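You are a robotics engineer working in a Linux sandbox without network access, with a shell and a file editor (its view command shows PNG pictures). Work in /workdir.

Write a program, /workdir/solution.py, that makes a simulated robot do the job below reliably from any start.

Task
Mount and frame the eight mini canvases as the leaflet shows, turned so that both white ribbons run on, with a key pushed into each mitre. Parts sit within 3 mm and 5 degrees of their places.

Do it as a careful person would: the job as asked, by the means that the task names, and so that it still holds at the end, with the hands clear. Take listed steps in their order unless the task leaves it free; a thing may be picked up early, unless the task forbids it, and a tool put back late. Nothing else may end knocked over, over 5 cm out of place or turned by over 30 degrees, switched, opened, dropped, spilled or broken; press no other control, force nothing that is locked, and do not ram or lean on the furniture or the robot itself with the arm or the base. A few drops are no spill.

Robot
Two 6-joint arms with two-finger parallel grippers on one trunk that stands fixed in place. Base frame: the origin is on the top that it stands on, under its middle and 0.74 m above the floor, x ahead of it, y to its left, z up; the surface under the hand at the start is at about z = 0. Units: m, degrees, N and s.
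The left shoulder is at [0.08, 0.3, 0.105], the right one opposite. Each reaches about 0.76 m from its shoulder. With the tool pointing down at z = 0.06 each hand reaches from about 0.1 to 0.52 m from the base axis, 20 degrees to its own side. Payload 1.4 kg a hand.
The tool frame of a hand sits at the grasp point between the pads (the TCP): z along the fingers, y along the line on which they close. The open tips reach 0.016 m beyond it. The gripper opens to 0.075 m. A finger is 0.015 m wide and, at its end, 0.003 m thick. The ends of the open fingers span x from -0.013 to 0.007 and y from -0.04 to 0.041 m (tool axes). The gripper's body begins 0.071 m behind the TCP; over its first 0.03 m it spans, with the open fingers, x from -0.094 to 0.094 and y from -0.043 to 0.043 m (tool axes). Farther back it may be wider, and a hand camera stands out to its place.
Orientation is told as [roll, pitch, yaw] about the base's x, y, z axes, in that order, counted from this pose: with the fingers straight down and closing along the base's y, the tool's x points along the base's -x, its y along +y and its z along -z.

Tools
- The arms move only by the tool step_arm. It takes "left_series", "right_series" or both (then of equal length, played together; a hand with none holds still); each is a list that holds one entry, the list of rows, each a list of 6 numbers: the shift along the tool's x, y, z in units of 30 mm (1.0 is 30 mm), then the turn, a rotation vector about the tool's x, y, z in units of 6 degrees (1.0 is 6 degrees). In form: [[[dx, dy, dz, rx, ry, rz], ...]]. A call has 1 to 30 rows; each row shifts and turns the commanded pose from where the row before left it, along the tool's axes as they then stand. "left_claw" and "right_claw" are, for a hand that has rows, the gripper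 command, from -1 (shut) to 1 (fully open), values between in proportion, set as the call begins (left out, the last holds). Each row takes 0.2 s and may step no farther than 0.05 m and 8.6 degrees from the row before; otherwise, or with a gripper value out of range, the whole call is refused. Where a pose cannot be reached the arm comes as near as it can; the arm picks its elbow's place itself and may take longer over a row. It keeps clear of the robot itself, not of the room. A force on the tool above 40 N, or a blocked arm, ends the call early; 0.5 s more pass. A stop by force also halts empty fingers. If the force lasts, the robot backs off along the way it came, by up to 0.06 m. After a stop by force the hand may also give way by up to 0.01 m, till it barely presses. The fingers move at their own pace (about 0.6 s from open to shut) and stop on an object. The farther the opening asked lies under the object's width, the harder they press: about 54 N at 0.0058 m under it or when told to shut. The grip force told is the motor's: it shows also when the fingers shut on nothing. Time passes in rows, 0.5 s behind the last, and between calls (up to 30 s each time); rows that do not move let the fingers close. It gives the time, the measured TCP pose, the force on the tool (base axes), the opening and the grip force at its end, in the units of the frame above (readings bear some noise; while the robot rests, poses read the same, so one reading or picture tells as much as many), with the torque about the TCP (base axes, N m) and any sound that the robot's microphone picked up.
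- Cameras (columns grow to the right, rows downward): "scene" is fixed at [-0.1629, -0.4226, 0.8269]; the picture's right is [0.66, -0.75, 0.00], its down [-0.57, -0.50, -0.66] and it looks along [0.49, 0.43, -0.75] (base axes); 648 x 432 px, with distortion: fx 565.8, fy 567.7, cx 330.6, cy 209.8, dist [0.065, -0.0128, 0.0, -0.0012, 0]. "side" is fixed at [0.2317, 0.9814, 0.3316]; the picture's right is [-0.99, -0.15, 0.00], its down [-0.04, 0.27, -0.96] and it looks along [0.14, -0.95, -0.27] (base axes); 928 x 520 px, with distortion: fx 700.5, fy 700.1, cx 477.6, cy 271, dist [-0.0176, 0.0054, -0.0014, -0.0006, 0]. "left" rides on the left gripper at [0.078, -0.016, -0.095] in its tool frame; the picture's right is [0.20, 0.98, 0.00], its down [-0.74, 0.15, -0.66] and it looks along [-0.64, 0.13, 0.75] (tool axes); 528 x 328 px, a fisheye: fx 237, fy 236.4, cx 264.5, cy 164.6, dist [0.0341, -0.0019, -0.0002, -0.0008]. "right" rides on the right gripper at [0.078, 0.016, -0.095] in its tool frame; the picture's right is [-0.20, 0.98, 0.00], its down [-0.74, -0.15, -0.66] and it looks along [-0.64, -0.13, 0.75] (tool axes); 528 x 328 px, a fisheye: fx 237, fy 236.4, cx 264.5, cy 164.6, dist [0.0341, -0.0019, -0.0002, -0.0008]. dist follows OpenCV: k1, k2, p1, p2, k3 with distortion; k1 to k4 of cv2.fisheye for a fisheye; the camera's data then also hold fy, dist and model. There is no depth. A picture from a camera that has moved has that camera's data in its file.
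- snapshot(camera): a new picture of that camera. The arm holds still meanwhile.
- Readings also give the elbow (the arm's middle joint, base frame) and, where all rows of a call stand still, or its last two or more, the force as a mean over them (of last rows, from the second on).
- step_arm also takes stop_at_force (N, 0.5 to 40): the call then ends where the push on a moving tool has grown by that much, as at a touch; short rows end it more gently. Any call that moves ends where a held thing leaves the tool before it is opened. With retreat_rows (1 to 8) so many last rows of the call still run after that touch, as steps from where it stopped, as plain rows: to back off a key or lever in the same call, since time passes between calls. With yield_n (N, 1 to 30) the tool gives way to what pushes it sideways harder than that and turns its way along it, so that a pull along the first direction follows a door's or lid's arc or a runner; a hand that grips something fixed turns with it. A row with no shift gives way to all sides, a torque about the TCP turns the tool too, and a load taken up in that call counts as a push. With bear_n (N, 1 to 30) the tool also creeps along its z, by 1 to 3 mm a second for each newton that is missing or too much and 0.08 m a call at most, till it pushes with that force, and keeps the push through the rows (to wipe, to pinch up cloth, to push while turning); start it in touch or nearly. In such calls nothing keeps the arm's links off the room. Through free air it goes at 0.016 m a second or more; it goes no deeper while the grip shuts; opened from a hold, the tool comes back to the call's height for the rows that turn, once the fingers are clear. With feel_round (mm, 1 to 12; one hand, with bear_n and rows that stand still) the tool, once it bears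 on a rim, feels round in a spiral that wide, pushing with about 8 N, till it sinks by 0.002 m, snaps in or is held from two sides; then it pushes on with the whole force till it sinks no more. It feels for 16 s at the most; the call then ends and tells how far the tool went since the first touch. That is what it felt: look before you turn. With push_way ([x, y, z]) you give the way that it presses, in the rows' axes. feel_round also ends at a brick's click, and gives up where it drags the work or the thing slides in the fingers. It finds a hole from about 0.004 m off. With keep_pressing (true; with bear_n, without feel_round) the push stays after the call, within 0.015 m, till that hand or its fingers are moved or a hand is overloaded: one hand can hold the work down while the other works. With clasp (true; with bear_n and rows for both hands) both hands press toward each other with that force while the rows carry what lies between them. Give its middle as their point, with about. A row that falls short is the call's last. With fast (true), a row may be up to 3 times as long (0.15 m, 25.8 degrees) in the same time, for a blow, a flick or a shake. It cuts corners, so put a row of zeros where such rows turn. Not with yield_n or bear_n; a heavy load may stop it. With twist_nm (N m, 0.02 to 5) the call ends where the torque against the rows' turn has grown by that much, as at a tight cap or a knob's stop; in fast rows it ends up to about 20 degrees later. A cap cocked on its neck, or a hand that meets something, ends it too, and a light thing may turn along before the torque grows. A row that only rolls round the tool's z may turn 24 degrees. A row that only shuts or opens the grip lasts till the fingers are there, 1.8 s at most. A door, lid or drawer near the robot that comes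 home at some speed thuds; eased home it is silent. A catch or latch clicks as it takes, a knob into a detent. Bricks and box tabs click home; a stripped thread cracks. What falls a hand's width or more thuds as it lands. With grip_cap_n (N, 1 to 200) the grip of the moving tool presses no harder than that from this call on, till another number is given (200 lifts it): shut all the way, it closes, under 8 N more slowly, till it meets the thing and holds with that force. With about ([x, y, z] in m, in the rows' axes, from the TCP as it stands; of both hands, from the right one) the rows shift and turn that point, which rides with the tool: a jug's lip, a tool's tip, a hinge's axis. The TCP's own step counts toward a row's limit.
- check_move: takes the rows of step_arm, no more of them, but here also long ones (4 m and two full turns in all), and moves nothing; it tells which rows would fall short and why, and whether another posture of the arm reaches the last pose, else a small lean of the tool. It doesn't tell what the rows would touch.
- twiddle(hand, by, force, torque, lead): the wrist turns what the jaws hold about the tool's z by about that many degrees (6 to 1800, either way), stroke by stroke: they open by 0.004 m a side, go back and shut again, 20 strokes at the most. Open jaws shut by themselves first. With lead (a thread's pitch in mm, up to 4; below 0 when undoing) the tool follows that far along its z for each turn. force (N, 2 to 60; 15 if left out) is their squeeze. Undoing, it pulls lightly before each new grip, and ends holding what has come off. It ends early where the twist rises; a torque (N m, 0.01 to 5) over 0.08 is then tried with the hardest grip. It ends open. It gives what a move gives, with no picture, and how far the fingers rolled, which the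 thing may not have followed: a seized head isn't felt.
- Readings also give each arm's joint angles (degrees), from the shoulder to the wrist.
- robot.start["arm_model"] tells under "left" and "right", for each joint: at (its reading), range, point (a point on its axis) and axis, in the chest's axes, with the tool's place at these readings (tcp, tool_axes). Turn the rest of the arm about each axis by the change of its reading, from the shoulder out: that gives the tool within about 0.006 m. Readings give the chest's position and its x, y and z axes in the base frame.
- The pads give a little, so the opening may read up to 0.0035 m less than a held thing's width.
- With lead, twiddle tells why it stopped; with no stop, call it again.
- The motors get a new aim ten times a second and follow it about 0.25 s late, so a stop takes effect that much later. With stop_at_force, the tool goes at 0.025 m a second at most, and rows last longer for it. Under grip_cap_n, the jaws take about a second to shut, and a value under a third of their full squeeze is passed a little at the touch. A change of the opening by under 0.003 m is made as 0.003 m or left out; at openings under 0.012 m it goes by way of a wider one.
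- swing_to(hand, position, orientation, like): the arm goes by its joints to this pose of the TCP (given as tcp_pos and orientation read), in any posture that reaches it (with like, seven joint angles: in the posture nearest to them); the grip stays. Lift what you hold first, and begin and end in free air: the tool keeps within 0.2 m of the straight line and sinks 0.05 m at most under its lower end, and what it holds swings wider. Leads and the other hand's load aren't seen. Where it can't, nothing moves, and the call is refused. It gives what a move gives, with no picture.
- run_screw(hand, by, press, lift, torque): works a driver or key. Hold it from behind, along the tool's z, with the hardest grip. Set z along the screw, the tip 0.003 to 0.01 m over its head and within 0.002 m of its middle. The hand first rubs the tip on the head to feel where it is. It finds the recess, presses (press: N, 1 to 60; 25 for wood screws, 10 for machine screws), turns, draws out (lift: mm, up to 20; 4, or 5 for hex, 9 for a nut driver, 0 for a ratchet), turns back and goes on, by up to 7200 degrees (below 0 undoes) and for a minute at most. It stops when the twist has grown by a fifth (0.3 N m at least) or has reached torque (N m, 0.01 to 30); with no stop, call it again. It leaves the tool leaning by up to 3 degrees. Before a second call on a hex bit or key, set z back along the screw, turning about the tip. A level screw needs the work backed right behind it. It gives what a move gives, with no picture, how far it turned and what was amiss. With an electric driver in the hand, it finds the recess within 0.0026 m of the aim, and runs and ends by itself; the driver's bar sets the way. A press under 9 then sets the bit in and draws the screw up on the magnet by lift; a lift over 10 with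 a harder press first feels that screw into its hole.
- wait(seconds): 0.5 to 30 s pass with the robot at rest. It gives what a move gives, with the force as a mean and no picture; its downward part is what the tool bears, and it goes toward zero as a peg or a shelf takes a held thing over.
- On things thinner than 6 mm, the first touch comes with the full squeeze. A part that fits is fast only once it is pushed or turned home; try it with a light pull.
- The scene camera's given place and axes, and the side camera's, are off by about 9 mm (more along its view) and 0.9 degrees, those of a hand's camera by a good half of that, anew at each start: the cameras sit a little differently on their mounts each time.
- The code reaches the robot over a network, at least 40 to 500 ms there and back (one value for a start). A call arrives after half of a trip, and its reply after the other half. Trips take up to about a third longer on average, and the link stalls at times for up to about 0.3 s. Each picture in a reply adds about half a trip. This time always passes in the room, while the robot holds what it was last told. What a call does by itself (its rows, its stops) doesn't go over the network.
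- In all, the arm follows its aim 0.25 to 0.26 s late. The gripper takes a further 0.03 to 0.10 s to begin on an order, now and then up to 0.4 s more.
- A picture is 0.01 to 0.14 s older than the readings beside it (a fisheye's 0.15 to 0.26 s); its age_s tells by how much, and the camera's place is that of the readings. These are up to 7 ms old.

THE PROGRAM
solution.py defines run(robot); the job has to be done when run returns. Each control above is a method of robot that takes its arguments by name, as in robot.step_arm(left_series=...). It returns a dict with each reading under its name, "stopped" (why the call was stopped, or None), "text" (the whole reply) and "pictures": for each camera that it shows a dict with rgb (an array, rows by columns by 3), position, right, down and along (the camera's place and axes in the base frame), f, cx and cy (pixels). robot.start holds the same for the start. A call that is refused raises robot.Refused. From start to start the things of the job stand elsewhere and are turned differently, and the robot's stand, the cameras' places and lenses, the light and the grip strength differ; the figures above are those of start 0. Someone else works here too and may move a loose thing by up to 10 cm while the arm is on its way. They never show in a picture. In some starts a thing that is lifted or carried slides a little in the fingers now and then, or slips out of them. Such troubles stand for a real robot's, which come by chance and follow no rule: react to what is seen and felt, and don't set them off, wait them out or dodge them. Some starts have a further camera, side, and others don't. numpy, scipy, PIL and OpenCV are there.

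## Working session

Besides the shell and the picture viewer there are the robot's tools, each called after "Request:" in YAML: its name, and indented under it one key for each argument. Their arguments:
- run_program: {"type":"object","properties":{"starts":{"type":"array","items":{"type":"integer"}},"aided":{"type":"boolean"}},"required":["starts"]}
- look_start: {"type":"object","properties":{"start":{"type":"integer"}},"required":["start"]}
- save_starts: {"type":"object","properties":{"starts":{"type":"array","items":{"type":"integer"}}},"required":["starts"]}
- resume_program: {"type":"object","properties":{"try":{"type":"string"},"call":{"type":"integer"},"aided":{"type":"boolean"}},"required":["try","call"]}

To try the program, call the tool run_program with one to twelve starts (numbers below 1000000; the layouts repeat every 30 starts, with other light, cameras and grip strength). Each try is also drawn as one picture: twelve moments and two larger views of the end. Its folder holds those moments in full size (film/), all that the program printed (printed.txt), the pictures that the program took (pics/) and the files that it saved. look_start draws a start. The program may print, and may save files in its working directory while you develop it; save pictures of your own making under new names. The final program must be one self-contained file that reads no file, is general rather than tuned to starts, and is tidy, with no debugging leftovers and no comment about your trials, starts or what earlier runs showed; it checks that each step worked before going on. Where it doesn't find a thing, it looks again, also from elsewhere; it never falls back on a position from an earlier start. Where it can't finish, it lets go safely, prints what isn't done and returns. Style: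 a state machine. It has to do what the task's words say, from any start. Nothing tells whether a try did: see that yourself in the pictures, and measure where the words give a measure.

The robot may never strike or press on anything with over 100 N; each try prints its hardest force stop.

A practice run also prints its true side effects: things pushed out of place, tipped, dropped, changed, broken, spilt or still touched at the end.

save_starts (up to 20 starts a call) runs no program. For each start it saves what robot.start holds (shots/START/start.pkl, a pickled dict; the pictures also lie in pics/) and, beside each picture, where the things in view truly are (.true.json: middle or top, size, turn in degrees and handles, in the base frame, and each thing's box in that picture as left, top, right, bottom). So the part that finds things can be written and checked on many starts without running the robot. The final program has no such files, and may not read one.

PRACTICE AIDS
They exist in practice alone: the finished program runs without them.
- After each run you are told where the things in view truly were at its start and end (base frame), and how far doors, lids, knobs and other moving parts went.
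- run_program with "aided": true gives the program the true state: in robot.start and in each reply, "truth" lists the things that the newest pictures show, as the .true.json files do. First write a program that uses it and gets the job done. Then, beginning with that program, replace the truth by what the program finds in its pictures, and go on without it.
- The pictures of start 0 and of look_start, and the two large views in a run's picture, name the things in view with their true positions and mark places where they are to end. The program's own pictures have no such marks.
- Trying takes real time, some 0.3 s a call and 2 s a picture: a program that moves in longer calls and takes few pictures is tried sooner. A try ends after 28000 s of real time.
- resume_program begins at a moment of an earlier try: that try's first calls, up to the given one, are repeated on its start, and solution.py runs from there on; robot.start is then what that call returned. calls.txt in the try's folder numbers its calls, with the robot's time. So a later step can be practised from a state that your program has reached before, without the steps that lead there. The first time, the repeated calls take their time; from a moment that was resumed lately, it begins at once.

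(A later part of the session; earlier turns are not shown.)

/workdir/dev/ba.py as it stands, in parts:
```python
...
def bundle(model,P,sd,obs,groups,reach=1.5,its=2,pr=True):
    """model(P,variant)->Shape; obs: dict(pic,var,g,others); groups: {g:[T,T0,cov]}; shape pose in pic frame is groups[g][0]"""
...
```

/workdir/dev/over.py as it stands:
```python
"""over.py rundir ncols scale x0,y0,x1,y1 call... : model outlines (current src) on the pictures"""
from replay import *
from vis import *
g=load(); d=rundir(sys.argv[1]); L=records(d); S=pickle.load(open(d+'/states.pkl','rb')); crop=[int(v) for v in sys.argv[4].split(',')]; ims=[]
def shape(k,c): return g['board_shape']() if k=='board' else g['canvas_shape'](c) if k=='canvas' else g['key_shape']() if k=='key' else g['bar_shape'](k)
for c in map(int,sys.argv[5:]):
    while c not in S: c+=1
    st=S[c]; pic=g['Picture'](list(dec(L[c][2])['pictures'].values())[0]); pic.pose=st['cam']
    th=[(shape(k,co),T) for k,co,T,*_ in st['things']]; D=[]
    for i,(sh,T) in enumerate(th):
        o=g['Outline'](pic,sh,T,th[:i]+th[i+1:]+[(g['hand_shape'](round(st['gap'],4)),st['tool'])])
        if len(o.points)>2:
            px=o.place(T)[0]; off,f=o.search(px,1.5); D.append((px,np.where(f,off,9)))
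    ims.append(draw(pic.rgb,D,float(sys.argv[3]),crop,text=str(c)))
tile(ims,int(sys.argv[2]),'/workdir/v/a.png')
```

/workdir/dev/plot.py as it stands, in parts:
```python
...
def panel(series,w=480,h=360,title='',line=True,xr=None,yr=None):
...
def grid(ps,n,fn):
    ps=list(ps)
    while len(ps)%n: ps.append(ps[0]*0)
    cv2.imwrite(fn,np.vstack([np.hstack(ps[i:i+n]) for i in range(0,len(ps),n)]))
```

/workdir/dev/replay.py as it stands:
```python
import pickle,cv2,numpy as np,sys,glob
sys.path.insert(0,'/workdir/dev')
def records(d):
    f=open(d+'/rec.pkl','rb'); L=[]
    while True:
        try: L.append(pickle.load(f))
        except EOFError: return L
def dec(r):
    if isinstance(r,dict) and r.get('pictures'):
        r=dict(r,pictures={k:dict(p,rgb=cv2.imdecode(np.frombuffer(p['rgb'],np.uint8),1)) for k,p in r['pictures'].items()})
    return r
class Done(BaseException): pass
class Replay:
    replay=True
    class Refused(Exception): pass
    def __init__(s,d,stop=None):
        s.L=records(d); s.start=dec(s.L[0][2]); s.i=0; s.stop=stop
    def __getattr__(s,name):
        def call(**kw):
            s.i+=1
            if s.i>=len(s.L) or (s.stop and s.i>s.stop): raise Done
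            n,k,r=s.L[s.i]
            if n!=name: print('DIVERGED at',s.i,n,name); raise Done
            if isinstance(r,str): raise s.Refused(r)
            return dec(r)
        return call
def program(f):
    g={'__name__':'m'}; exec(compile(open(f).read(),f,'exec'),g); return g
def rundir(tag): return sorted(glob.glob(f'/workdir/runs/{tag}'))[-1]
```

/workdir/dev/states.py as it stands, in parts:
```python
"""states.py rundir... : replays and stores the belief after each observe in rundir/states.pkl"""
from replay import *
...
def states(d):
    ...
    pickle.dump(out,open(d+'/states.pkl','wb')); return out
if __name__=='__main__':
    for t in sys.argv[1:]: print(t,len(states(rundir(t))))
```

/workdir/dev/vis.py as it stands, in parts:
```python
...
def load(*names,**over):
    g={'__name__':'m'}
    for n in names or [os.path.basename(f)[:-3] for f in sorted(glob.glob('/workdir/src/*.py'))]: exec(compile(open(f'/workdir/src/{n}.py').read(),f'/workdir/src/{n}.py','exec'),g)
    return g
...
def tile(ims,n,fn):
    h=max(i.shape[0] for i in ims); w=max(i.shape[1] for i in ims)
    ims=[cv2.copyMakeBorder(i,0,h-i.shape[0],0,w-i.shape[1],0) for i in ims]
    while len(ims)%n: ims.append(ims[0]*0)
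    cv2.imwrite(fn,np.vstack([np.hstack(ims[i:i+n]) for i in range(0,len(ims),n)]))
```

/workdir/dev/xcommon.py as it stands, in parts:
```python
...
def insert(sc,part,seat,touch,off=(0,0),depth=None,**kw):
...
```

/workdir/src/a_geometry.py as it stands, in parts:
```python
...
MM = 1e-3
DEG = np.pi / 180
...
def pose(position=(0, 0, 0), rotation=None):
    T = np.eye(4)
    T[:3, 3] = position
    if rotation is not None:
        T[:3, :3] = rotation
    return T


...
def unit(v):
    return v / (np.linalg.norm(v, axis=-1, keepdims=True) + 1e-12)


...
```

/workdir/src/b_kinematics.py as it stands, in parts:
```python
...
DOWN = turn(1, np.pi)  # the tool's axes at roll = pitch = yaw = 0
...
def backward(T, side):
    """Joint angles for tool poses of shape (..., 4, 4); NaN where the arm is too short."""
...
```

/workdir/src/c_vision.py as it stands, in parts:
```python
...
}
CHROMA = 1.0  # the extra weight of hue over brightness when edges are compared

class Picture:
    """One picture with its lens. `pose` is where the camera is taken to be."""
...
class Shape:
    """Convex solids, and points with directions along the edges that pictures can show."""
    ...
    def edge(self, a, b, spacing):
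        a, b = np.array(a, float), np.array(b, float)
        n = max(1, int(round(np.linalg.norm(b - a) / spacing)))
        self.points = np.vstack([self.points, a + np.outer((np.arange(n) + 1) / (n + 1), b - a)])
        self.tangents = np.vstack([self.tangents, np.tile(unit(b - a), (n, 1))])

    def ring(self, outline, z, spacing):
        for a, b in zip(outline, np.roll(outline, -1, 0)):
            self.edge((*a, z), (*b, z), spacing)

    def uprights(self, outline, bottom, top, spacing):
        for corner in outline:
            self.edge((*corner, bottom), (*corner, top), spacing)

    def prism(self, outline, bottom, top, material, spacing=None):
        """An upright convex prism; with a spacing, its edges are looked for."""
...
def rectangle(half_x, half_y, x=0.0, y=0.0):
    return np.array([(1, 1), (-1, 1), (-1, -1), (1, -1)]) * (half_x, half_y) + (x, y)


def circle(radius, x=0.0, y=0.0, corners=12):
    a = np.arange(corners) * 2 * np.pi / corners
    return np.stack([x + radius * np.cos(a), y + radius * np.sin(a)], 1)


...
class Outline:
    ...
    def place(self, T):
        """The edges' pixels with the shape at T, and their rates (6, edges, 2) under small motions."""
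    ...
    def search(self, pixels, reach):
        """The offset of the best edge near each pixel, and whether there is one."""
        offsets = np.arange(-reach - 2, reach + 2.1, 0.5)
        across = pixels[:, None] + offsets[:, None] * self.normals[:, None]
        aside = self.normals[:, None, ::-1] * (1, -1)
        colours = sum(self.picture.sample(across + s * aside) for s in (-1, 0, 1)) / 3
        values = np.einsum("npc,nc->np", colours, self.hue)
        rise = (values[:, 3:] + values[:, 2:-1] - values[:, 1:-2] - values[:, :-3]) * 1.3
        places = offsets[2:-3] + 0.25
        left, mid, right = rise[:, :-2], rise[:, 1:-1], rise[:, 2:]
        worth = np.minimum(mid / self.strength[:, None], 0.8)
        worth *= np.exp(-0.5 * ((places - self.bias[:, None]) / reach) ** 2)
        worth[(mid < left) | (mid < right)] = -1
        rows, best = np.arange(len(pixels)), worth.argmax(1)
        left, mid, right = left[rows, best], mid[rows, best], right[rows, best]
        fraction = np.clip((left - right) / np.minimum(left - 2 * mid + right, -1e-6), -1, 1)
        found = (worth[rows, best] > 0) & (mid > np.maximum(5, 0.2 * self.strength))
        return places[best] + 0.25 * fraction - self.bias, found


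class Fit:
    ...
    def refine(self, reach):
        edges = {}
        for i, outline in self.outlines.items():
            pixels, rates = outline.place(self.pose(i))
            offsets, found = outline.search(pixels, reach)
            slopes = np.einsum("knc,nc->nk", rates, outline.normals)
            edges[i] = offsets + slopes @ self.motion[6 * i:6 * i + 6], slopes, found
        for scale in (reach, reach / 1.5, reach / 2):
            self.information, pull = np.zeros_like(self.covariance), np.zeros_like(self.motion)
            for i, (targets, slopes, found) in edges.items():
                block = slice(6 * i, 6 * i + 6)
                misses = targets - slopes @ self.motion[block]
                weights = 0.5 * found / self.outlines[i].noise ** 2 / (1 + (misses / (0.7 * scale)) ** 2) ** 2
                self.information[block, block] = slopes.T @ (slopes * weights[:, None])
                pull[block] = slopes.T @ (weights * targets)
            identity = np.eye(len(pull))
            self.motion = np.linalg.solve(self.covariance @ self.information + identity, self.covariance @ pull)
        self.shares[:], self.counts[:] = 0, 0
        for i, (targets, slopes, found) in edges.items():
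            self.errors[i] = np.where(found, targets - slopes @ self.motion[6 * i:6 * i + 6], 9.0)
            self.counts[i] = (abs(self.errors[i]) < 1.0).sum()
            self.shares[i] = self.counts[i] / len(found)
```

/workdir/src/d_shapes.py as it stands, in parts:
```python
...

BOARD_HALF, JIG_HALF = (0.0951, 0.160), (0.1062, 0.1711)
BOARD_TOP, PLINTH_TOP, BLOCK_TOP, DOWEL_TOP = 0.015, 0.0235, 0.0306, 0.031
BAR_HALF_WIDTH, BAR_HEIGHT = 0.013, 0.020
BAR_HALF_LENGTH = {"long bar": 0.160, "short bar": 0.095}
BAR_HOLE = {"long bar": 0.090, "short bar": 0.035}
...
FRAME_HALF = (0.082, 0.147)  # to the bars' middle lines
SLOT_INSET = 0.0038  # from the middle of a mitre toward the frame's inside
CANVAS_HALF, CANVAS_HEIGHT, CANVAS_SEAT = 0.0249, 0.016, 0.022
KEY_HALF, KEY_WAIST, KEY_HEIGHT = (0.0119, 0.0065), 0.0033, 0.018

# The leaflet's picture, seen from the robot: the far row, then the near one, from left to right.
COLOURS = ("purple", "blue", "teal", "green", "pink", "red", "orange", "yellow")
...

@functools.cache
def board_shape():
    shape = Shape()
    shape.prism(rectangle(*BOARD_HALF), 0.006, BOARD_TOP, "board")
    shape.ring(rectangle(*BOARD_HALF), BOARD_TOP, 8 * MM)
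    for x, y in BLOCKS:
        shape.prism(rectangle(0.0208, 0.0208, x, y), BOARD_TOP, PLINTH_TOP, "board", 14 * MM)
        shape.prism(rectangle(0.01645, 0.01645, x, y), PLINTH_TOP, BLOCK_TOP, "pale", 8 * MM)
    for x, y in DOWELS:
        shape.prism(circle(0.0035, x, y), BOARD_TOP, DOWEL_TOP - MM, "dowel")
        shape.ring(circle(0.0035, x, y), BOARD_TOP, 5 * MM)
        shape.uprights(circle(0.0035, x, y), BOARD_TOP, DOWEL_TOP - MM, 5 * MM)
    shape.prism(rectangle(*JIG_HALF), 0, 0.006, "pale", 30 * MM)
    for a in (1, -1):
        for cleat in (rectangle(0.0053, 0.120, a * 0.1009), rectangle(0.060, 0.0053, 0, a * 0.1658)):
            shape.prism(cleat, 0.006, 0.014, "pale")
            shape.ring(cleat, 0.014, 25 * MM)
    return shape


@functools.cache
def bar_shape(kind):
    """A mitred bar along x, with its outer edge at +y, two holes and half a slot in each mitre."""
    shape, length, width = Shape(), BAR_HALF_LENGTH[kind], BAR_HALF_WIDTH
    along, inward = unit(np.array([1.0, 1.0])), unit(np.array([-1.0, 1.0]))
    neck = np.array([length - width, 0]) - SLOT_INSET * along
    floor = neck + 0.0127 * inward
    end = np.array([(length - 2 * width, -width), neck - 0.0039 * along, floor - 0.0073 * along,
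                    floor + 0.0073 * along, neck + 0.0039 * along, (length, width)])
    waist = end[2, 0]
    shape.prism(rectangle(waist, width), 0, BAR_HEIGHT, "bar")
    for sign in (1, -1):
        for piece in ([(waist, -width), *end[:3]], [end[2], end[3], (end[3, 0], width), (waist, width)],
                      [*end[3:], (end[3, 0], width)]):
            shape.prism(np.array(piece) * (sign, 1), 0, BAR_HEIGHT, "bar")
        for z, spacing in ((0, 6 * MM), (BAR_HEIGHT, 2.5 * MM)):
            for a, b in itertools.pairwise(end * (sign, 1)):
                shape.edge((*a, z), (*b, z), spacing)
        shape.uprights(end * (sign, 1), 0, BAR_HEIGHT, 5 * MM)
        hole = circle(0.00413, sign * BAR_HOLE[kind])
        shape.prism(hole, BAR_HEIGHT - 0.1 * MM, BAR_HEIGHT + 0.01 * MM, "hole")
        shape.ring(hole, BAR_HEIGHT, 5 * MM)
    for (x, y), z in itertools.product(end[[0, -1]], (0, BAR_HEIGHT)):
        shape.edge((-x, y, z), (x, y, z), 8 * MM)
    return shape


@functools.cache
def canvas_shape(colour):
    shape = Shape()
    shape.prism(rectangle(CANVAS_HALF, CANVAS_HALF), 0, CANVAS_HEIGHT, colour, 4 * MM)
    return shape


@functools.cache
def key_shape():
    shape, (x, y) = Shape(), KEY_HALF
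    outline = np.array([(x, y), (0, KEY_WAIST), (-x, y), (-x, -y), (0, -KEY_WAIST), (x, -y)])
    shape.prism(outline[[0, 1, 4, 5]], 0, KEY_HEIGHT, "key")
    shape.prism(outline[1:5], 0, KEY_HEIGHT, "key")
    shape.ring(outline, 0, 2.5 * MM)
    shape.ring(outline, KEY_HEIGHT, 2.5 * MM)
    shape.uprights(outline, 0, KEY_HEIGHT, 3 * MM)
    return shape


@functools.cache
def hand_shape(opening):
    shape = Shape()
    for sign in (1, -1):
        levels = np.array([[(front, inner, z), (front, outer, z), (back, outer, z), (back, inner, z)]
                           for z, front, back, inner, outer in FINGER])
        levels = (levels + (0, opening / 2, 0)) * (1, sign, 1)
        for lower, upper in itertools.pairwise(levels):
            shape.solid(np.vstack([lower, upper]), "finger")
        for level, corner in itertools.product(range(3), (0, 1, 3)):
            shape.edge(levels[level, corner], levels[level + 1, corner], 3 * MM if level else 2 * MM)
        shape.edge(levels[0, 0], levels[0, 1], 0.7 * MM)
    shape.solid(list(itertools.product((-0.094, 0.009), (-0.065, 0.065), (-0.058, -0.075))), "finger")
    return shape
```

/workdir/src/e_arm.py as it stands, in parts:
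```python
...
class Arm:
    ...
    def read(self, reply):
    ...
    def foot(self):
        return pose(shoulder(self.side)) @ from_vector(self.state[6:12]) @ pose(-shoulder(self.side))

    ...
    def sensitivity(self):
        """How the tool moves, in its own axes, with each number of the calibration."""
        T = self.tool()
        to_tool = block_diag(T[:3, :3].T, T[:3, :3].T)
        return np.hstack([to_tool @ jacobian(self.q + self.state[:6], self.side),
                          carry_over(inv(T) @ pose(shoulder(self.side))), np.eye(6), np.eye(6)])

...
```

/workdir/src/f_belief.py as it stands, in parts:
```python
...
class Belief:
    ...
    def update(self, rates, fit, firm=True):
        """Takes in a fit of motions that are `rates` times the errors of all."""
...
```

View /workdir/v/a.png

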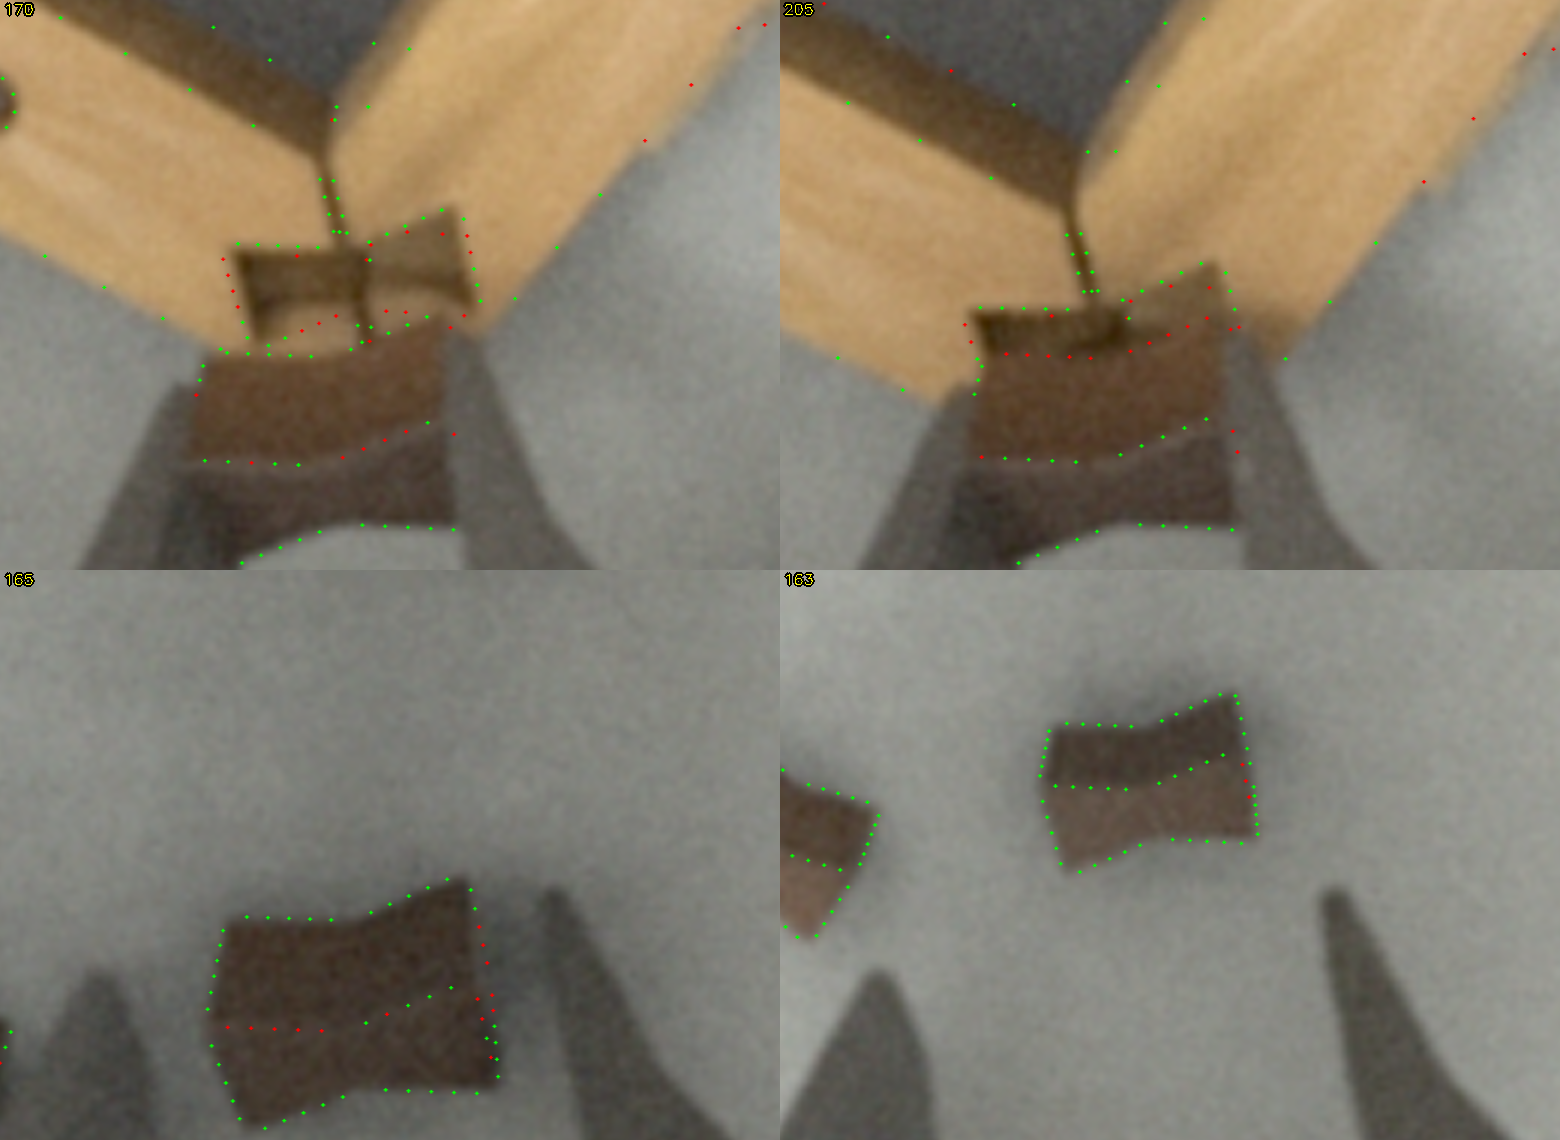

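```bash
cd /workdir && python - <<'E'
p='/workdir/src/d_shapes.py'; s=open(p).read()
a=s.index('BOARD_HALF, JIG_HALF'); b=s.index("# The leaflet's picture")
s=s[:a]+'''BOARD_HALF, BOARD_TOP = (0.0951, 0.160), 0.015
JIG_HALF, JIG_TOP, CLEAT_TOP, CLEAT_WIDTH = (0.1062, 0.1711), 0.006, 0.014, 0.0106
PLINTH_HALF, PLINTH_TOP, BLOCK_HALF, BLOCK_TOP = 0.0208, 0.0235, 0.01645, 0.0306
DOWEL_RADIUS, DOWEL_TOP = 0.0035, 0.031
BLOCKS = list(itertools.product((0.0325, -0.0325), (0.0975, 0.0325, -0.0325, -0.0975)))
DOWELS = [(a * x, b * y) for x, y in ((0.082, 0.090), (0.035, 0.147)) for a in (1, -1) for b in (1, -1)]
FRAME_HALF = (0.082, 0.147)  # to the bars' middle lines
BAR_HALF_WIDTH, BAR_HEIGHT, MITRE_GAP, HOLE_RADIUS = 0.013, 0.020, 0.0001, 0.00413
BAR_HALF_LENGTH = {"long bar": 0.160, "short bar": 0.095}
BAR_HOLE = {"long bar": 0.090, "short bar": 0.035}
SLOT_INSET = 0.0038  # from the middle of a mitre toward the frame's inside
SLOT_HALF, SLOT_WAIST, SLOT_FLOOR = (0.0122, 0.0070), 0.0037, 0.010
CANVAS_HALF, CANVAS_HEIGHT, CANVAS_SEAT = 0.0249, 0.016, 0.022
KEY_HALF, KEY_WAIST, KEY_HEIGHT = (0.0118, 0.0065), 0.0033, 0.018

'''+s[b:]
a=s.index('@functools.cache\ndef board_shape'); b=s.index('@functools.cache\ndef canvas_shape')
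s=s[:a]+'''@functools.cache
def board_shape():
    shape = Shape()
    shape.prism(rectangle(*BOARD_HALF), JIG_TOP, BOARD_TOP, "board")
    shape.ring(rectangle(*BOARD_HALF), BOARD_TOP, 8 * MM)
    for x, y in BLOCKS:
        shape.prism(rectangle(PLINTH_HALF, PLINTH_HALF, x, y), BOARD_TOP, PLINTH_TOP, "board", 14 * MM)
        shape.prism(rectangle(BLOCK_HALF, BLOCK_HALF, x, y), PLINTH_TOP, BLOCK_TOP, "pale", 8 * MM)
    for x, y in DOWELS:
        shape.prism(circle(DOWEL_RADIUS, x, y), BOARD_TOP, DOWEL_TOP - MM, "dowel")
        shape.ring(circle(DOWEL_RADIUS, x, y), BOARD_TOP, 5 * MM)
        shape.uprights(circle(DOWEL_RADIUS, x, y), BOARD_TOP, DOWEL_TOP - MM, 5 * MM)
    shape.prism(rectangle(*JIG_HALF), 0, JIG_TOP, "pale", 30 * MM)
    half = CLEAT_WIDTH / 2
    for a in (1, -1):
        for cleat in (rectangle(half, 0.120, a * (JIG_HALF[0] - half)),
                      rectangle(0.060, half, 0, a * (JIG_HALF[1] - half))):
            shape.prism(cleat, JIG_TOP, CLEAT_TOP, "pale")
            shape.ring(cleat, CLEAT_TOP, 25 * MM)
    return shape


@functools.cache
def bar_shape(kind):
    """A mitred bar along x, with its outer edge at +y, two holes and half a slot in each mitre."""
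    shape, width = Shape(), BAR_HALF_WIDTH
    along, inward = unit(np.array([1.0, 1.0])), unit(np.array([-1.0, 1.0]))
    middle = np.array([BAR_HALF_LENGTH[kind] - width, 0])
    face, slot = middle + MITRE_GAP * inward, middle - SLOT_INSET * along
    neck, back = slot + MITRE_GAP * inward, slot + SLOT_HALF[0] * inward
    end = np.array([(face[0] - face[1] - width, -width), neck - SLOT_WAIST * along, back - SLOT_HALF[1] * along,
                    back + SLOT_HALF[1] * along, neck + SLOT_WAIST * along, (face[0] - face[1] + width, width)])
    plain = end[2, 0]
    shape.prism(rectangle(plain, width), 0, BAR_HEIGHT, "bar")
    for sign in (1, -1):
        for piece in ([(plain, -width), *end[:3]], [end[2], end[3], (end[3, 0], width), (plain, width)],
                      [*end[3:], (end[3, 0], width)]):
            shape.prism(np.array(piece) * (sign, 1), 0, BAR_HEIGHT, "bar")
        shape.prism(end[1:5] * (sign, 1), 0, SLOT_FLOOR, "bar")
        corners = end * (sign, 1)
        for a, b in itertools.pairwise(corners):
            shape.edge((*a, BAR_HEIGHT), (*b, BAR_HEIGHT), 2 * MM)
        shape.edge((*corners[0], 0), (*corners[-1], 0), 4 * MM)
        shape.uprights(corners[[0, -1]], 0, BAR_HEIGHT, 4 * MM)
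        hole = circle(HOLE_RADIUS, sign * BAR_HOLE[kind])
        shape.prism(hole, BAR_HEIGHT - 0.1 * MM, BAR_HEIGHT + 0.01 * MM, "hole")
        shape.ring(hole, BAR_HEIGHT, 5 * MM)
    for (x, y), z in itertools.product(end[[0, -1]], (0, BAR_HEIGHT)):
        shape.edge((-x, y, z), (x, y, z), 6 * MM)
    return shape


'''+s[b:]
open(p,'w').write(s)
E
cat > dev/bundle.py <<'E'
from replay import *
from vis import *
import scipy.sparse as sp, scipy.sparse.linalg as spl
g=load(); MM=1e-3; DEG=np.pi/180
inv,from_vector,apply=g['inv'],g['from_vector'],g['apply']
NAMES=['BOARD_HALF.0','BOARD_HALF.1','BOARD_TOP','JIG_HALF.0','JIG_HALF.1','JIG_TOP','CLEAT_TOP','CLEAT_WIDTH','PLINTH_HALF','PLINTH_TOP','BLOCK_HALF','BLOCK_TOP','DOWEL_RADIUS',
 'BAR_HALF_WIDTH','BAR_HEIGHT','MITRE_GAP','HOLE_RADIUS','SLOT_INSET','SLOT_HALF.0','SLOT_HALF.1','SLOT_WAIST','CANVAS_HALF','CANVAS_HEIGHT','KEY_HALF.0','KEY_HALF.1','KEY_WAIST','KEY_HEIGHT','CANVAS_SEAT','BETA']
g['BETA']=0.
def get(n): a=n.split('.'); return g[a[0]][int(a[1])] if a[1:] else g[n]
def put(n,v):
    a=n.split('.')
    if a[1:]: t=list(g[a[0]]); t[int(a[1])]=v; g[a[0]]=tuple(t)
    else: g[n]=v
def shapes():
    S={('board',None):g['board_shape'].__wrapped__(),('key',None):g['key_shape'].__wrapped__()}
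    for k in('long bar','short bar'): S[k,None]=g['bar_shape'].__wrapped__(k)
    for c in g['COLOURS']: S['canvas',c]=g['canvas_shape'].__wrapped__(c)
    return S
def gather(tags,step=1):
    V=[]; G={}
    for t in tags:
        d=rundir(t); L=records(d); S=pickle.load(open(d+'/states.pkl','rb')); seg={}; last=None
        for c,st in S.items():
            B=inv(st['things'][0][2]); th=[]
            for i,(k,co,T,seen,held,seated) in enumerate(st['things']):
                T=B@T
                if held: seg[i]=seg.get(i,0)+1
                th.append([(k,co),T,seen,(t,i,c if held else -seg.get(i,0)),'held' if held else 'board' if i==0 else 'table' if abs(T[2,3])<.003 else 'seat' if seated and k!='key' and abs(T[2,3]-(.022 if k=='canvas' else .0145))<.0016 else 'held'])
            cam=B@st['cam']
            if not th[0][2] or (last is not None and np.linalg.norm(cam[:3,3]-last)<.006): continue
            last=cam[:3,3]
            for x in th[1:]:
                if x[2]: G[x[3]]=[x[1],x[4],x[0][0]]
            V.append(dict(d=list(dec(L[c][2])['pictures'].values())[0],cam=cam,hand=(round(st['gap'],4),inv(st['cam'])@st['tool']),th=th,id=(t,c)))
    return V[::step],G
def level(G):
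    for e in G.values():
        if e[1]!='held': e[0]=g['flat'](*e[0][:2,3],g['yaw_of'](e[0]),0 if e[1]=='table' else g['CANVAS_SEAT'] if e[2]=='canvas' else g['BOARD_TOP'])
def solve(V,G,fixed=(),its=4,reach=2):
    col={k:len(NAMES)+6*len(V)+6*i for i,k in enumerate(G)}; N=len(NAMES)+6*(len(V)+len(G))
    for it in range(its):
        level(G); S=shapes(); dP={k:np.zeros((len(NAMES),)+s.points.shape) for k,s in S.items()}
        for j,n in enumerate(NAMES):
            v=get(n); put(n,v+1e-7); S2=shapes(); put(n,v)
            for k in S:
                if S2[k].points.shape==S[k].points.shape: dP[k][j]=(S2[k].points-S[k].points)/1e-7
        R,C,X,Y,W,K=[],[],[],[],[],[]; n=0
        for vi,v in enumerate(V):
            pic=g['Picture'](v['d']); pic.pose=v['cam']
            th=[(S[x[0]],G[x[3]][0] if x[3] in G else x[1]) for x in v['th']]
            for i,x in enumerate(v['th']):
                if not x[2]: continue
                sh,T=th[i]; o=g['Outline'](pic,sh,T,th[:i]+th[i+1:]+[(g['hand_shape'](v['hand'][0]),v['cam']@v['hand'][1])])
                if len(o.points)<5: continue
                px,rates=o.place(T); off,f=o.search(px,reach); sl=np.einsum('knc,nc->nk',rates,o.normals)
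                lum=-np.sign(o.hue.sum(1))*np.minimum(1,abs(o.hue.sum(1))); off=off-lum*g['BETA']*1e3
                Jp=np.einsum('pnk,nk->np',dP[x[0]][:,o.index],sl[:,:3]); Jp[:,-1]=lum*1e3
                if x[4]=='seat': Jp[:,NAMES.index('CANVAS_SEAT' if x[0][0]=='canvas' else 'BOARD_TOP')]+=sl[:,2]
                J=[Jp,-sl@g['carry_over'](inv(T)@v['cam'])]; cs=[np.arange(len(NAMES)),len(NAMES)+6*vi+np.arange(6)]
                if i: J.append(sl*(1 if x[4]=='held' else np.array([1,1,0,0,0,1]))); cs.append(col[x[3]]+np.arange(6))
                J=np.hstack(J)[f]; cs=np.concatenate(cs); m=len(J)
                R.append(np.repeat(n+np.arange(m),len(cs))); C.append(np.tile(cs,m)); X.append(J.ravel()); Y.append(off[f]); W.append(1/o.noise[f]**2); K+=[x[0][0]]*m; n+=m
        A=sp.csr_matrix((np.concatenate(X),(np.concatenate(R),np.concatenate(C))),shape=(n,N)); Y,W,K=np.concatenate(Y),np.concatenate(W),np.array(K)
        pr=np.r_[[1/(1e-7 if k in fixed else 1.5e-3)**2 for k in NAMES],np.tile(np.repeat([1/2e-3**2,1/(1.5*DEG)**2],3),len(V)+len(G))]
        x=np.zeros(N)
        for sc in(1.5,1,.7):
            w=W/(1+((Y-A@x)/sc)**2)**2; H=(A.T@sp.diags(w)@A+sp.diags(pr)).tocsc(); x=spl.spsolve(H,A.T@(w*Y))
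        for j,k in enumerate(NAMES): put(k,get(k)+x[j])
        for vi,v in enumerate(V): v['cam']=v['cam']@from_vector(x[len(NAMES)+6*vi:][:6])
        for k in G: G[k][0]=G[k][0]@from_vector(x[col[k]:col[k]+6])
        r=Y-A@x; print(it,n,' '.join('%s %.3f'%(k,1.48*np.median(abs(r[K==k]))) for k in np.unique(K)))
    print('  '.join('%s %.2f'%(k,get(k)*1e3) for k in NAMES))
if __name__=='__main__':
    V,G=gather(sys.argv[1:]); print(len(V),len(G)); solve(V,G); pickle.dump((V,G),open('/tmp/vg.pkl','wb'))
E
export OMP_NUM_THREADS=1 OPENBLAS_NUM_THREADS=1; time python dev/bundle.py 010_start13 010_start4 010_start9
```

```text
90 84
0 39213 board 0.263 canvas 0.225 key 0.193 long bar 0.216 short bar 0.227
1 39654 board 0.261 canvas 0.227 key 0.177 long bar 0.210 short bar 0.227
2 39744 board 0.260 canvas 0.226 key 0.180 long bar 0.208 short bar 0.230
3 39740 board 0.261 canvas 0.224 key 0.178 long bar 0.205 short bar 0.227
BOARD_HALF.0 95.00  BOARD_HALF.1 160.09  BOARD_TOP 13.99  JIG_HALF.0 106.22  JIG_HALF.1 171.11  JIG_TOP 5.17  CLEAT_TOP 12.51  CLEAT_WIDTH 9.86  PLINTH_HALF 21.06  PLINTH_TOP 22.54  BLOCK_HALF 16.15  BLOCK_TOP 29.38  DOWEL_RADIUS 3.97  BAR_HALF_WIDTH 12.88  BAR_HEIGHT 19.92  MITRE_GAP 0.19  HOLE_RADIUS 4.53  SLOT_INSET 4.11  SLOT_HALF.0 12.19  SLOT_HALF.1 7.05  SLOT_WAIST 3.72  CANVAS_HALF 24.72  CANVAS_HEIGHT 15.42  KEY_HALF.0 11.86  KEY_HALF.1 6.35  KEY_WAIST 3.51  KEY_HEIGHT 17.84  CANVAS_SEAT 22.00  BETA 0.29
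real	0m20.400s
user	0m19.254s
sys	0m0.420s
```

```bash
cd /workdir && cat > dev/nud.py <<'E'
import re,sys,glob,numpy as np
sys.path.insert(0,'dev')
from plot import *
D=[]
for f in sorted(sum([glob.glob(f'runs/{t}*/out.txt') for t in sys.argv[1:]],[])):
    D.append(np.array([[eval(x) for x in re.findall(r'\[[^\]]*\]',l.split(' N ')[1])] for l in open(f) if ' N [' in l]).reshape(-1,3,6))
P=[]
for j in(0,2,3,4,5):
    P.append(panel([(d[d[:,1,j]!=0,1,j],d[d[:,1,j]!=0,2,j]) for d in D if len(d)],line=False,title='J%d moved vs amp'%(j+1),xr=(-2,2),yr=(-.8,.8)))
for j in(0,2,3,4,5):
    P.append(panel([(d[:,0,j],d[:,2,j]) for d in D if len(d)],line=False,title='J%d moved vs wanted'%(j+1),xr=(-.8,.8),yr=(-.8,.8)))
grid([cv2.resize(p,None,fx=.8,fy=.8,interpolation=cv2.INTER_AREA) for p in P],5,'v/a.png')
E
python dev/nud.py 010; grep -E " aim |dipped| N " runs/010_start4/out.txt | sed -n 100,128p | cut -c1-210
```

```text
[156 171s]        N [0.0, 0.0, 0.0, 0.0, -0.116, 0.04] [0.0, 0.0, 0.0, 0.0, -2.759, 0.867] [-0.056, -0.096, 0.158, -0.198, -0.01, 0.03]
[157 171s]      aim 8 True 3 h 2.4 [-0.32  0.10  0.00  0.48  0.77 -0.07] miss 0.40
[159 173s]   dipped long bar n 8 land [ 0.08 -1.03] yaw -0.07 sunk -0.6/-0.9 [-0.40 -0.76 18.42  0.69  1.07 -0.04] [-2.8  2.6  1.7]
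[162 177s]      aim 0 True 3 h 3.4 [ 1.64 -2.46  0.00 -0.00  0.03 -0.26] miss 3.24
[163 178s]        N [0.0, 0.0, 0.0, -0.227, 0.886, 0.335] [0.0, 0.0, 0.0, -3.037, 2.254, 1.246] [0.11, 0.158, -0.006, -1.288, 0.486, 0.193]
[164 178s]      aim 1 True 3 h 2.8 [ 5.46  4.59  0.00  1.66 -0.88 -0.21] miss 7.37
[165 180s]        N [0.0, 0.0, 0.0, 1.534, 0.407, 0.239] [0.0, 0.0, 0.0, 2.517, 1.673, 1.214] [0.09, 0.026, -0.043, 1.295, 0.079, 0.09]
[166 180s]      aim 2 True 3 h 3.6 [ 0.42 -1.75  0.00  0.24  0.31 -0.13] miss 1.94
[167 182s]        N [0.0, 0.0, 0.0, -0.259, 0.452, 0.163] [0.0, 0.0, 0.0, -2.988, 1.858, 1.212] [0.024, 0.015, 0.026, -1.091, 0.144, 0.127]
[168 182s]      aim 3 True 1 h 3.1 [ 2.85  1.84  0.00  1.15 -0.29  0.00] miss 3.40
[169 183s]        N [0.0, 0.0, 0.0, 0.714, 0.321, 0.0] [0.0, 0.0, 0.0, 1.844, 1.786, 0.0] [-0.037, -0.068, 0.053, 0.917, 0.128, -0.068]
[170 183s]      aim 4 True 3 h 3.6 [0.83 0.10 0.00 0.69 0.26 0.01] miss 0.84
[171 185s]        N [0.0, 0.0, 0.0, 0.131, 0.178, 0.0] [0.0, 0.0, 0.0, 1.203, 1.698, 0.0] [0.016, 0.067, -0.047, 0.2, -0.058, 0.039]
[172 185s]      aim 5 True 3 h 3.6 [0.77 0.09 0.00 0.67 0.29 0.01] miss 0.79
[173 187s]        N [0.0, 0.0, 0.0, 0.122, 0.168, 0.0] [0.0, 0.0, 0.0, 1.162, 1.803, 0.0] [0.065, -0.051, 0.089, 0.09, 0.15, -0.031]
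[174 187s]      aim 6 True 3 h 3.7 [ 0.00 -0.29  0.00  0.59  0.52 -0.00] miss 0.29
[176 188s]   dipped long bar n 6 land [ 0.   -0.29] yaw -0.00 sunk 2.4/2.5 [-0.40 -0.38 15.04  0.41  0.96 -0.01] [-0.8  1.3  0.2]
[192 211s]      aim 0 True 7 h 4.2 [-0.17 -0.86  0.00  0.29  0.32  0.40] miss 0.94
[193 212s]        N [0.0, 0.0, 0.0, 0.0, 0.232, 0.94] [0.0, 0.0, 0.0, 0.0, 1.909, 2.216] [-0.046, 0.041, -0.127, 0.191, 0.239, 0.747]
[194 212s]      aim 1 True 7 h 4.2 [ 0.16 -0.60  0.00  0.53  0.45  1.22] miss 0.80
[195 214s]        N [0.0, 0.0, 0.0, 0.0, 0.182, 0.177] [0.0, 0.0, 0.0, 0.0, 1.831, 1.372] [0.107, -0.084, 0.127, -0.072, 0.245, 0.397]
[196 214s]      aim 2 True 7 h 4.1 [-0.00 -0.13  0.00  0.89  0.60  1.64] miss 0.37
[197 216s]        N [0.0, 0.0, 0.0, 0.0, 0.0, -0.122] [0.0, 0.0, 0.0, 0.0, 0.0, -2.267] [0.0, 0.01, -0.014, 0.002, -0.034, -0.599]
[198 216s]      aim 3 True 7 h 4.1 [-0.67 -0.15  0.00  1.03  0.66  0.94] miss 0.82
[199 217s]        N [0.0, 0.0, 0.0, 0.0, -0.04, 0.87] [0.0, 0.0, 0.0, 0.0, -2.726, 2.168] [-0.032, -0.032, 0.076, -0.099, -0.948, 0.907]
[200 217s]      aim 4 True 7 h 4.9 [ 2.29 -3.08  0.00  0.43  0.19  1.96] miss 4.12
[201 219s]        N [0.0, 0.0, 0.0, 0.0, 1.131, -0.432] [0.0, 0.0, 0.0, 0.0, 3.175, -2.578] [0.063, 0.043, -0.073, 0.085, 1.333, -0.49]
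[202 219s]      aim 5 True 7 h 3.8 [-1.56  1.21  0.00  1.80  1.06  1.17] miss 2.14
[203 221s]        N [0.0, 0.0, 0.0, 0.0, -0.533, 0.764] [0.0, 0.0, 0.0, 0.0, -3.368, 2.011] [-0.08, 0.016, -0.002, 0.151, -1.296, 0.676]
```

View /workdir/v/a.png

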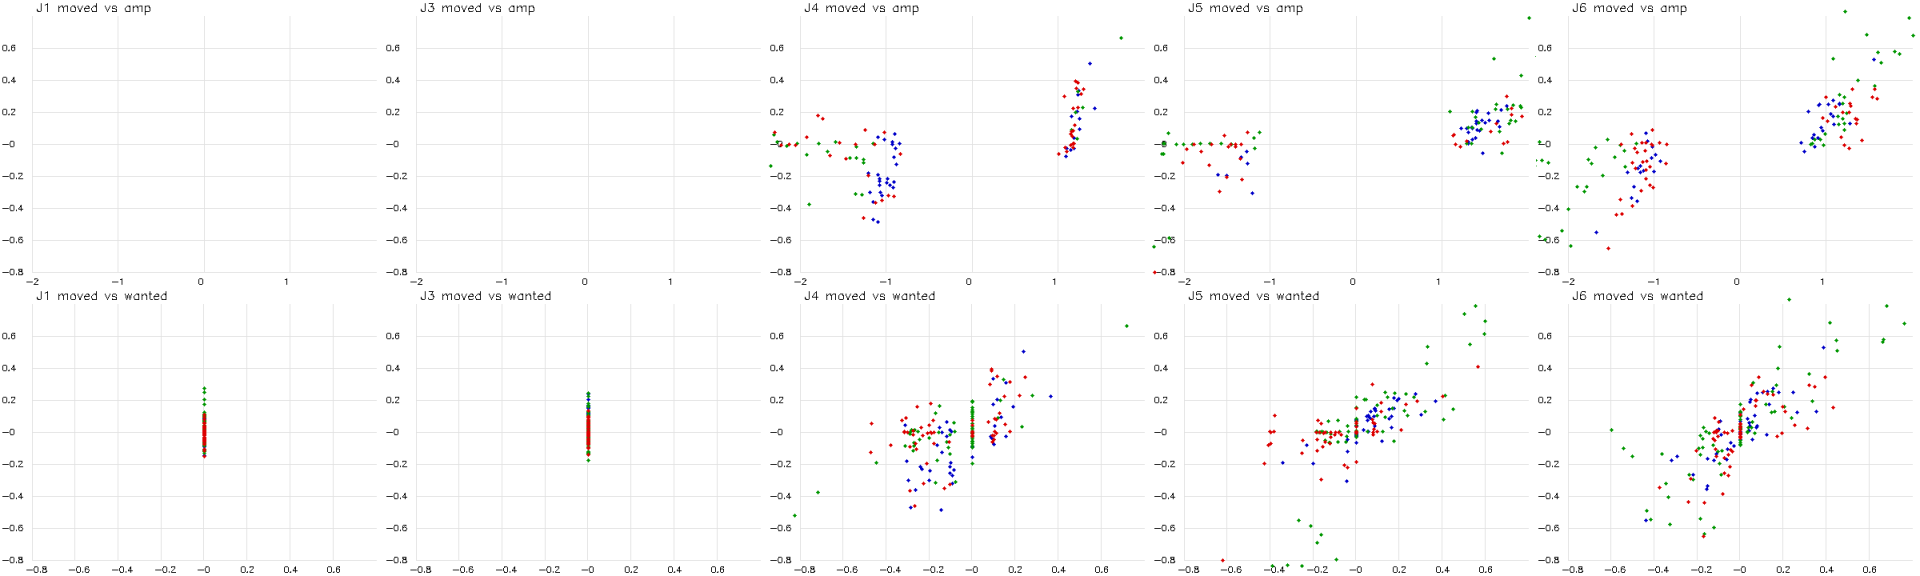

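```bash
cd /workdir && cat > dev/q4.py <<'E'
from replay import *
from vis import *
g=load(); globals().update(g)
L=records(rundir('010_start13')); st=dec(L[0][2]); k='right'
def T(r): return pose(r[k+'_tcp_pos'],Rotation.from_euler('xyz',r[k+'_orientation'],degrees=True).as_matrix())@DOWN
M=inv(T(st))@Picture(st['pictures'][k]).pose; print(M.round(4))
np.set_printoptions(linewidth=200,suppress=True)
for c in range(20,33):
    n,kw,r=L[c]
    if n=='step_arm': print(c,'pose',(backward(T(r),-1)/DEG).round(2),'told',np.delete(r[k+'_joint angles'],2),r[k+'_elbow'],r[k+'_tcp_pos'])
    else: print(c,'cam ',(backward(Picture(dec(r)['pictures'][k]).pose@inv(M),-1)/DEG).round(2))
E
python dev/q4.py
```

```text
[[-0.2035 -0.7382 -0.6432  0.0773]
 [ 0.9791 -0.1534 -0.1337  0.016 ]
 [-0.     -0.6569  0.7539 -0.0947]
 [ 0.      0.      0.      1.    ]]
20 pose [  4.81   6.79 113.54  57.02  88.1    6.8 ] told [  4.8   6.8 113.6  57.   88.1   6.8] [0.1109, -0.296, 0.367] [0.3186, -0.2675, 0.0534]
21 cam  [  4.77   6.73 113.6   56.92  88.07   6.68]
22 pose [  4.75   6.72 113.63  56.94  88.29   6.44] told [  4.8   6.7 113.6  57.   88.3   6.5] [0.1109, -0.296, 0.367] [0.3186, -0.2686, 0.0533]
23 cam  [  4.74   6.69 113.57  57.01  88.3    6.39]
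24 pose [  4.64   6.74 113.6   57.25  88.26   6.44] told [  4.6   6.8 113.6  57.3  88.3   6.4] [0.1109, -0.296, 0.367] [0.3175, -0.2691, 0.0535]
25 cam  [  4.58   6.7  113.55  57.31  88.26   6.34]
26 pose [  4.63   6.79 113.54  57.06  88.29   6.62] told [  4.6   6.7 113.6  57.   88.3   6.6] [0.1109, -0.296, 0.367] [0.3186, -0.269, 0.0534]
27 cam  [  4.59   6.7  113.52  57.07  88.26   6.54]
28 pose [  4.66   6.74 113.62  57.03  88.28   6.45] told [  4.6   6.7 113.6  57.1  88.3   6.5] [0.1109, -0.296, 0.367] [0.3183, -0.269, 0.0533]
29 cam  [  4.59   6.67 113.56  57.13  88.25   6.35]
30 pose [  4.51   6.74 113.65  57.2   88.26   6.41] told [  4.6   6.8 113.6  57.2  88.3   6.4] [0.1109, -0.296, 0.367] [0.3175, -0.2697, 0.0533]
31 cam  [  4.51   6.71 113.54  57.27  88.28   6.35]
32 pose [  4.52   8.49 113.7   57.03  88.38   6.42] told [  4.5   8.5 113.7  57.   88.4   6.5] [0.1192, -0.295, 0.3658] [0.3163, -0.2701, 0.0457]
```

```bash
cd /workdir && python - <<'E'
p='/workdir/src/c_vision.py'; s=open(p).read()
s=s.replace('''        return places[best] + 0.25 * fraction - self.bias, found
''','''        before, after = (np.einsum("nc,nc->n", colours[rows, best + i], abs(self.hue)) + 1 for i in (0, 5))
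        self.contrast = np.sign(self.hue.sum(1)) * abs(after - before) / (after + before) * abs(self.hue.sum(1)) / abs(self.hue).sum(1)
        return places[best] + 0.25 * fraction - self.bias + GLARE * self.contrast, found
''')
s=s.replace("CHROMA = 1.0","GLARE = 0.0  # how far blur carries the bright side over an edge (pixels at full contrast)\nCHROMA = 1.0")
open(p,'w').write(s)
p='/workdir/dev/bundle.py'; s=open(p).read()
s=s.replace("lum=-np.sign(o.hue.sum(1))*np.minimum(1,abs(o.hue.sum(1))); off","lum=-o.contrast; off")
s=s.replace("'BAR_HALF_WIDTH',","'DOWEL_TOP','BAR_HALF_WIDTH',")
open(p,'w').write(s)
p='/workdir/src/d_shapes.py'; s=open(p).read()
s=s.replace("(0.0951, 0.160), 0.015","(0.095, 0.160), 0.014").replace("(0.1062, 0.1711), 0.006, 0.014, 0.0106","(0.1062, 0.1711), 0.0052, 0.0125, 0.010")
s=s.replace("0.0208, 0.0235, 0.01645, 0.0306","0.021, 0.0225, 0.0161, 0.0295").replace("0.0035, 0.031\n","0.004, 0.031\n").replace("0.0001, 0.00413","0.0002, 0.0045").replace("SLOT_INSET = 0.0038","SLOT_INSET = 0.004")
open(p,'w').write(s)
E
export OMP_NUM_THREADS=1 OPENBLAS_NUM_THREADS=1; python dev/bundle.py 010_start13 010_start4 010_start9 | tail -2; for t in 010_start13 010_start4 010_start9; do python dev/bundle.py $t | tail -1; done; python dev/over.py 010_start13 3 5 215,20,320,120 19 21 23 12 93 95
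```

```text
3 39813 board 0.266 canvas 0.236 key 0.174 long bar 0.196 short bar 0.223
BOARD_HALF.0 95.09  BOARD_HALF.1 160.15  BOARD_TOP 13.95  JIG_HALF.0 106.34  JIG_HALF.1 171.24  JIG_TOP 5.27  CLEAT_TOP 12.57  CLEAT_WIDTH 9.84  PLINTH_HALF 21.04  PLINTH_TOP 22.37  BLOCK_HALF 16.12  BLOCK_TOP 29.31  DOWEL_RADIUS 4.00  DOWEL_TOP 30.98  BAR_HALF_WIDTH 12.92  BAR_HEIGHT 19.78  MITRE_GAP 0.13  HOLE_RADIUS 4.56  SLOT_INSET 4.06  SLOT_HALF.0 12.16  SLOT_HALF.1 7.01  SLOT_WAIST 3.69  CANVAS_HALF 24.81  CANVAS_HEIGHT 15.19  KEY_HALF.0 11.86  KEY_HALF.1 6.38  KEY_WAIST 3.49  KEY_HEIGHT 17.79  CANVAS_SEAT 22.00  BETA 0.80
BOARD_HALF.0 94.96  BOARD_HALF.1 160.12  BOARD_TOP 13.86  JIG_HALF.0 106.31  JIG_HALF.1 171.33  JIG_TOP 5.18  CLEAT_TOP 12.45  CLEAT_WIDTH 9.79  PLINTH_HALF 21.04  PLINTH_TOP 22.23  BLOCK_HALF 16.09  BLOCK_TOP 29.27  DOWEL_RADIUS 4.01  DOWEL_TOP 30.98  BAR_HALF_WIDTH 12.94  BAR_HEIGHT 19.79  MITRE_GAP 0.07  HOLE_RADIUS 4.59  SLOT_INSET 4.08  SLOT_HALF.0 12.15  SLOT_HALF.1 6.99  SLOT_WAIST 3.85  CANVAS_HALF 24.72  CANVAS_HEIGHT 15.01  KEY_HALF.0 11.89  KEY_HALF.1 6.45  KEY_WAIST 3.57  KEY_HEIGHT 17.63  CANVAS_SEAT 22.00  BETA 1.14
BOARD_HALF.0 95.26  BOARD_HALF.1 160.36  BOARD_TOP 14.08  JIG_HALF.0 106.33  JIG_HALF.1 171.18  JIG_TOP 5.33  CLEAT_TOP 12.76  CLEAT_WIDTH 9.83  PLINTH_HALF 21.02  PLINTH_TOP 22.63  BLOCK_HALF 16.11  BLOCK_TOP 29.51  DOWEL_RADIUS 4.02  DOWEL_TOP 31.00  BAR_HALF_WIDTH 12.87  BAR_HEIGHT 19.93  MITRE_GAP 0.21  HOLE_RADIUS 4.59  SLOT_INSET 4.11  SLOT_HALF.0 12.23  SLOT_HALF.1 7.11  SLOT_WAIST 3.58  CANVAS_HALF 24.84  CANVAS_HEIGHT 15.48  KEY_HALF.0 11.87  KEY_HALF.1 6.39  KEY_WAIST 3.49  KEY_HEIGHT 17.88  CANVAS_SEAT 22.00  BETA 0.88
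BOARD_HALF.0 95.31  BOARD_HALF.1 160.08  BOARD_TOP 14.03  JIG_HALF.0 106.29  JIG_HALF.1 171.16  JIG_TOP 5.56  CLEAT_TOP 12.71  CLEAT_WIDTH 9.61  PLINTH_HALF 21.04  PLINTH_TOP 22.44  BLOCK_HALF 16.06  BLOCK_TOP 29.37  DOWEL_RADIUS 4.02  DOWEL_TOP 31.00  BAR_HALF_WIDTH 12.97  BAR_HEIGHT 20.04  MITRE_GAP 0.04  HOLE_RADIUS 4.62  SLOT_INSET 3.92  SLOT_HALF.0 12.19  SLOT_HALF.1 7.08  SLOT_WAIST 3.68  CANVAS_HALF 24.77  CANVAS_HEIGHT 15.57  KEY_HALF.0 12.04  KEY_HALF.1 6.58  KEY_WAIST 1.94  KEY_HEIGHT 18.00  CANVAS_SEAT 22.00  BETA 0.65
```

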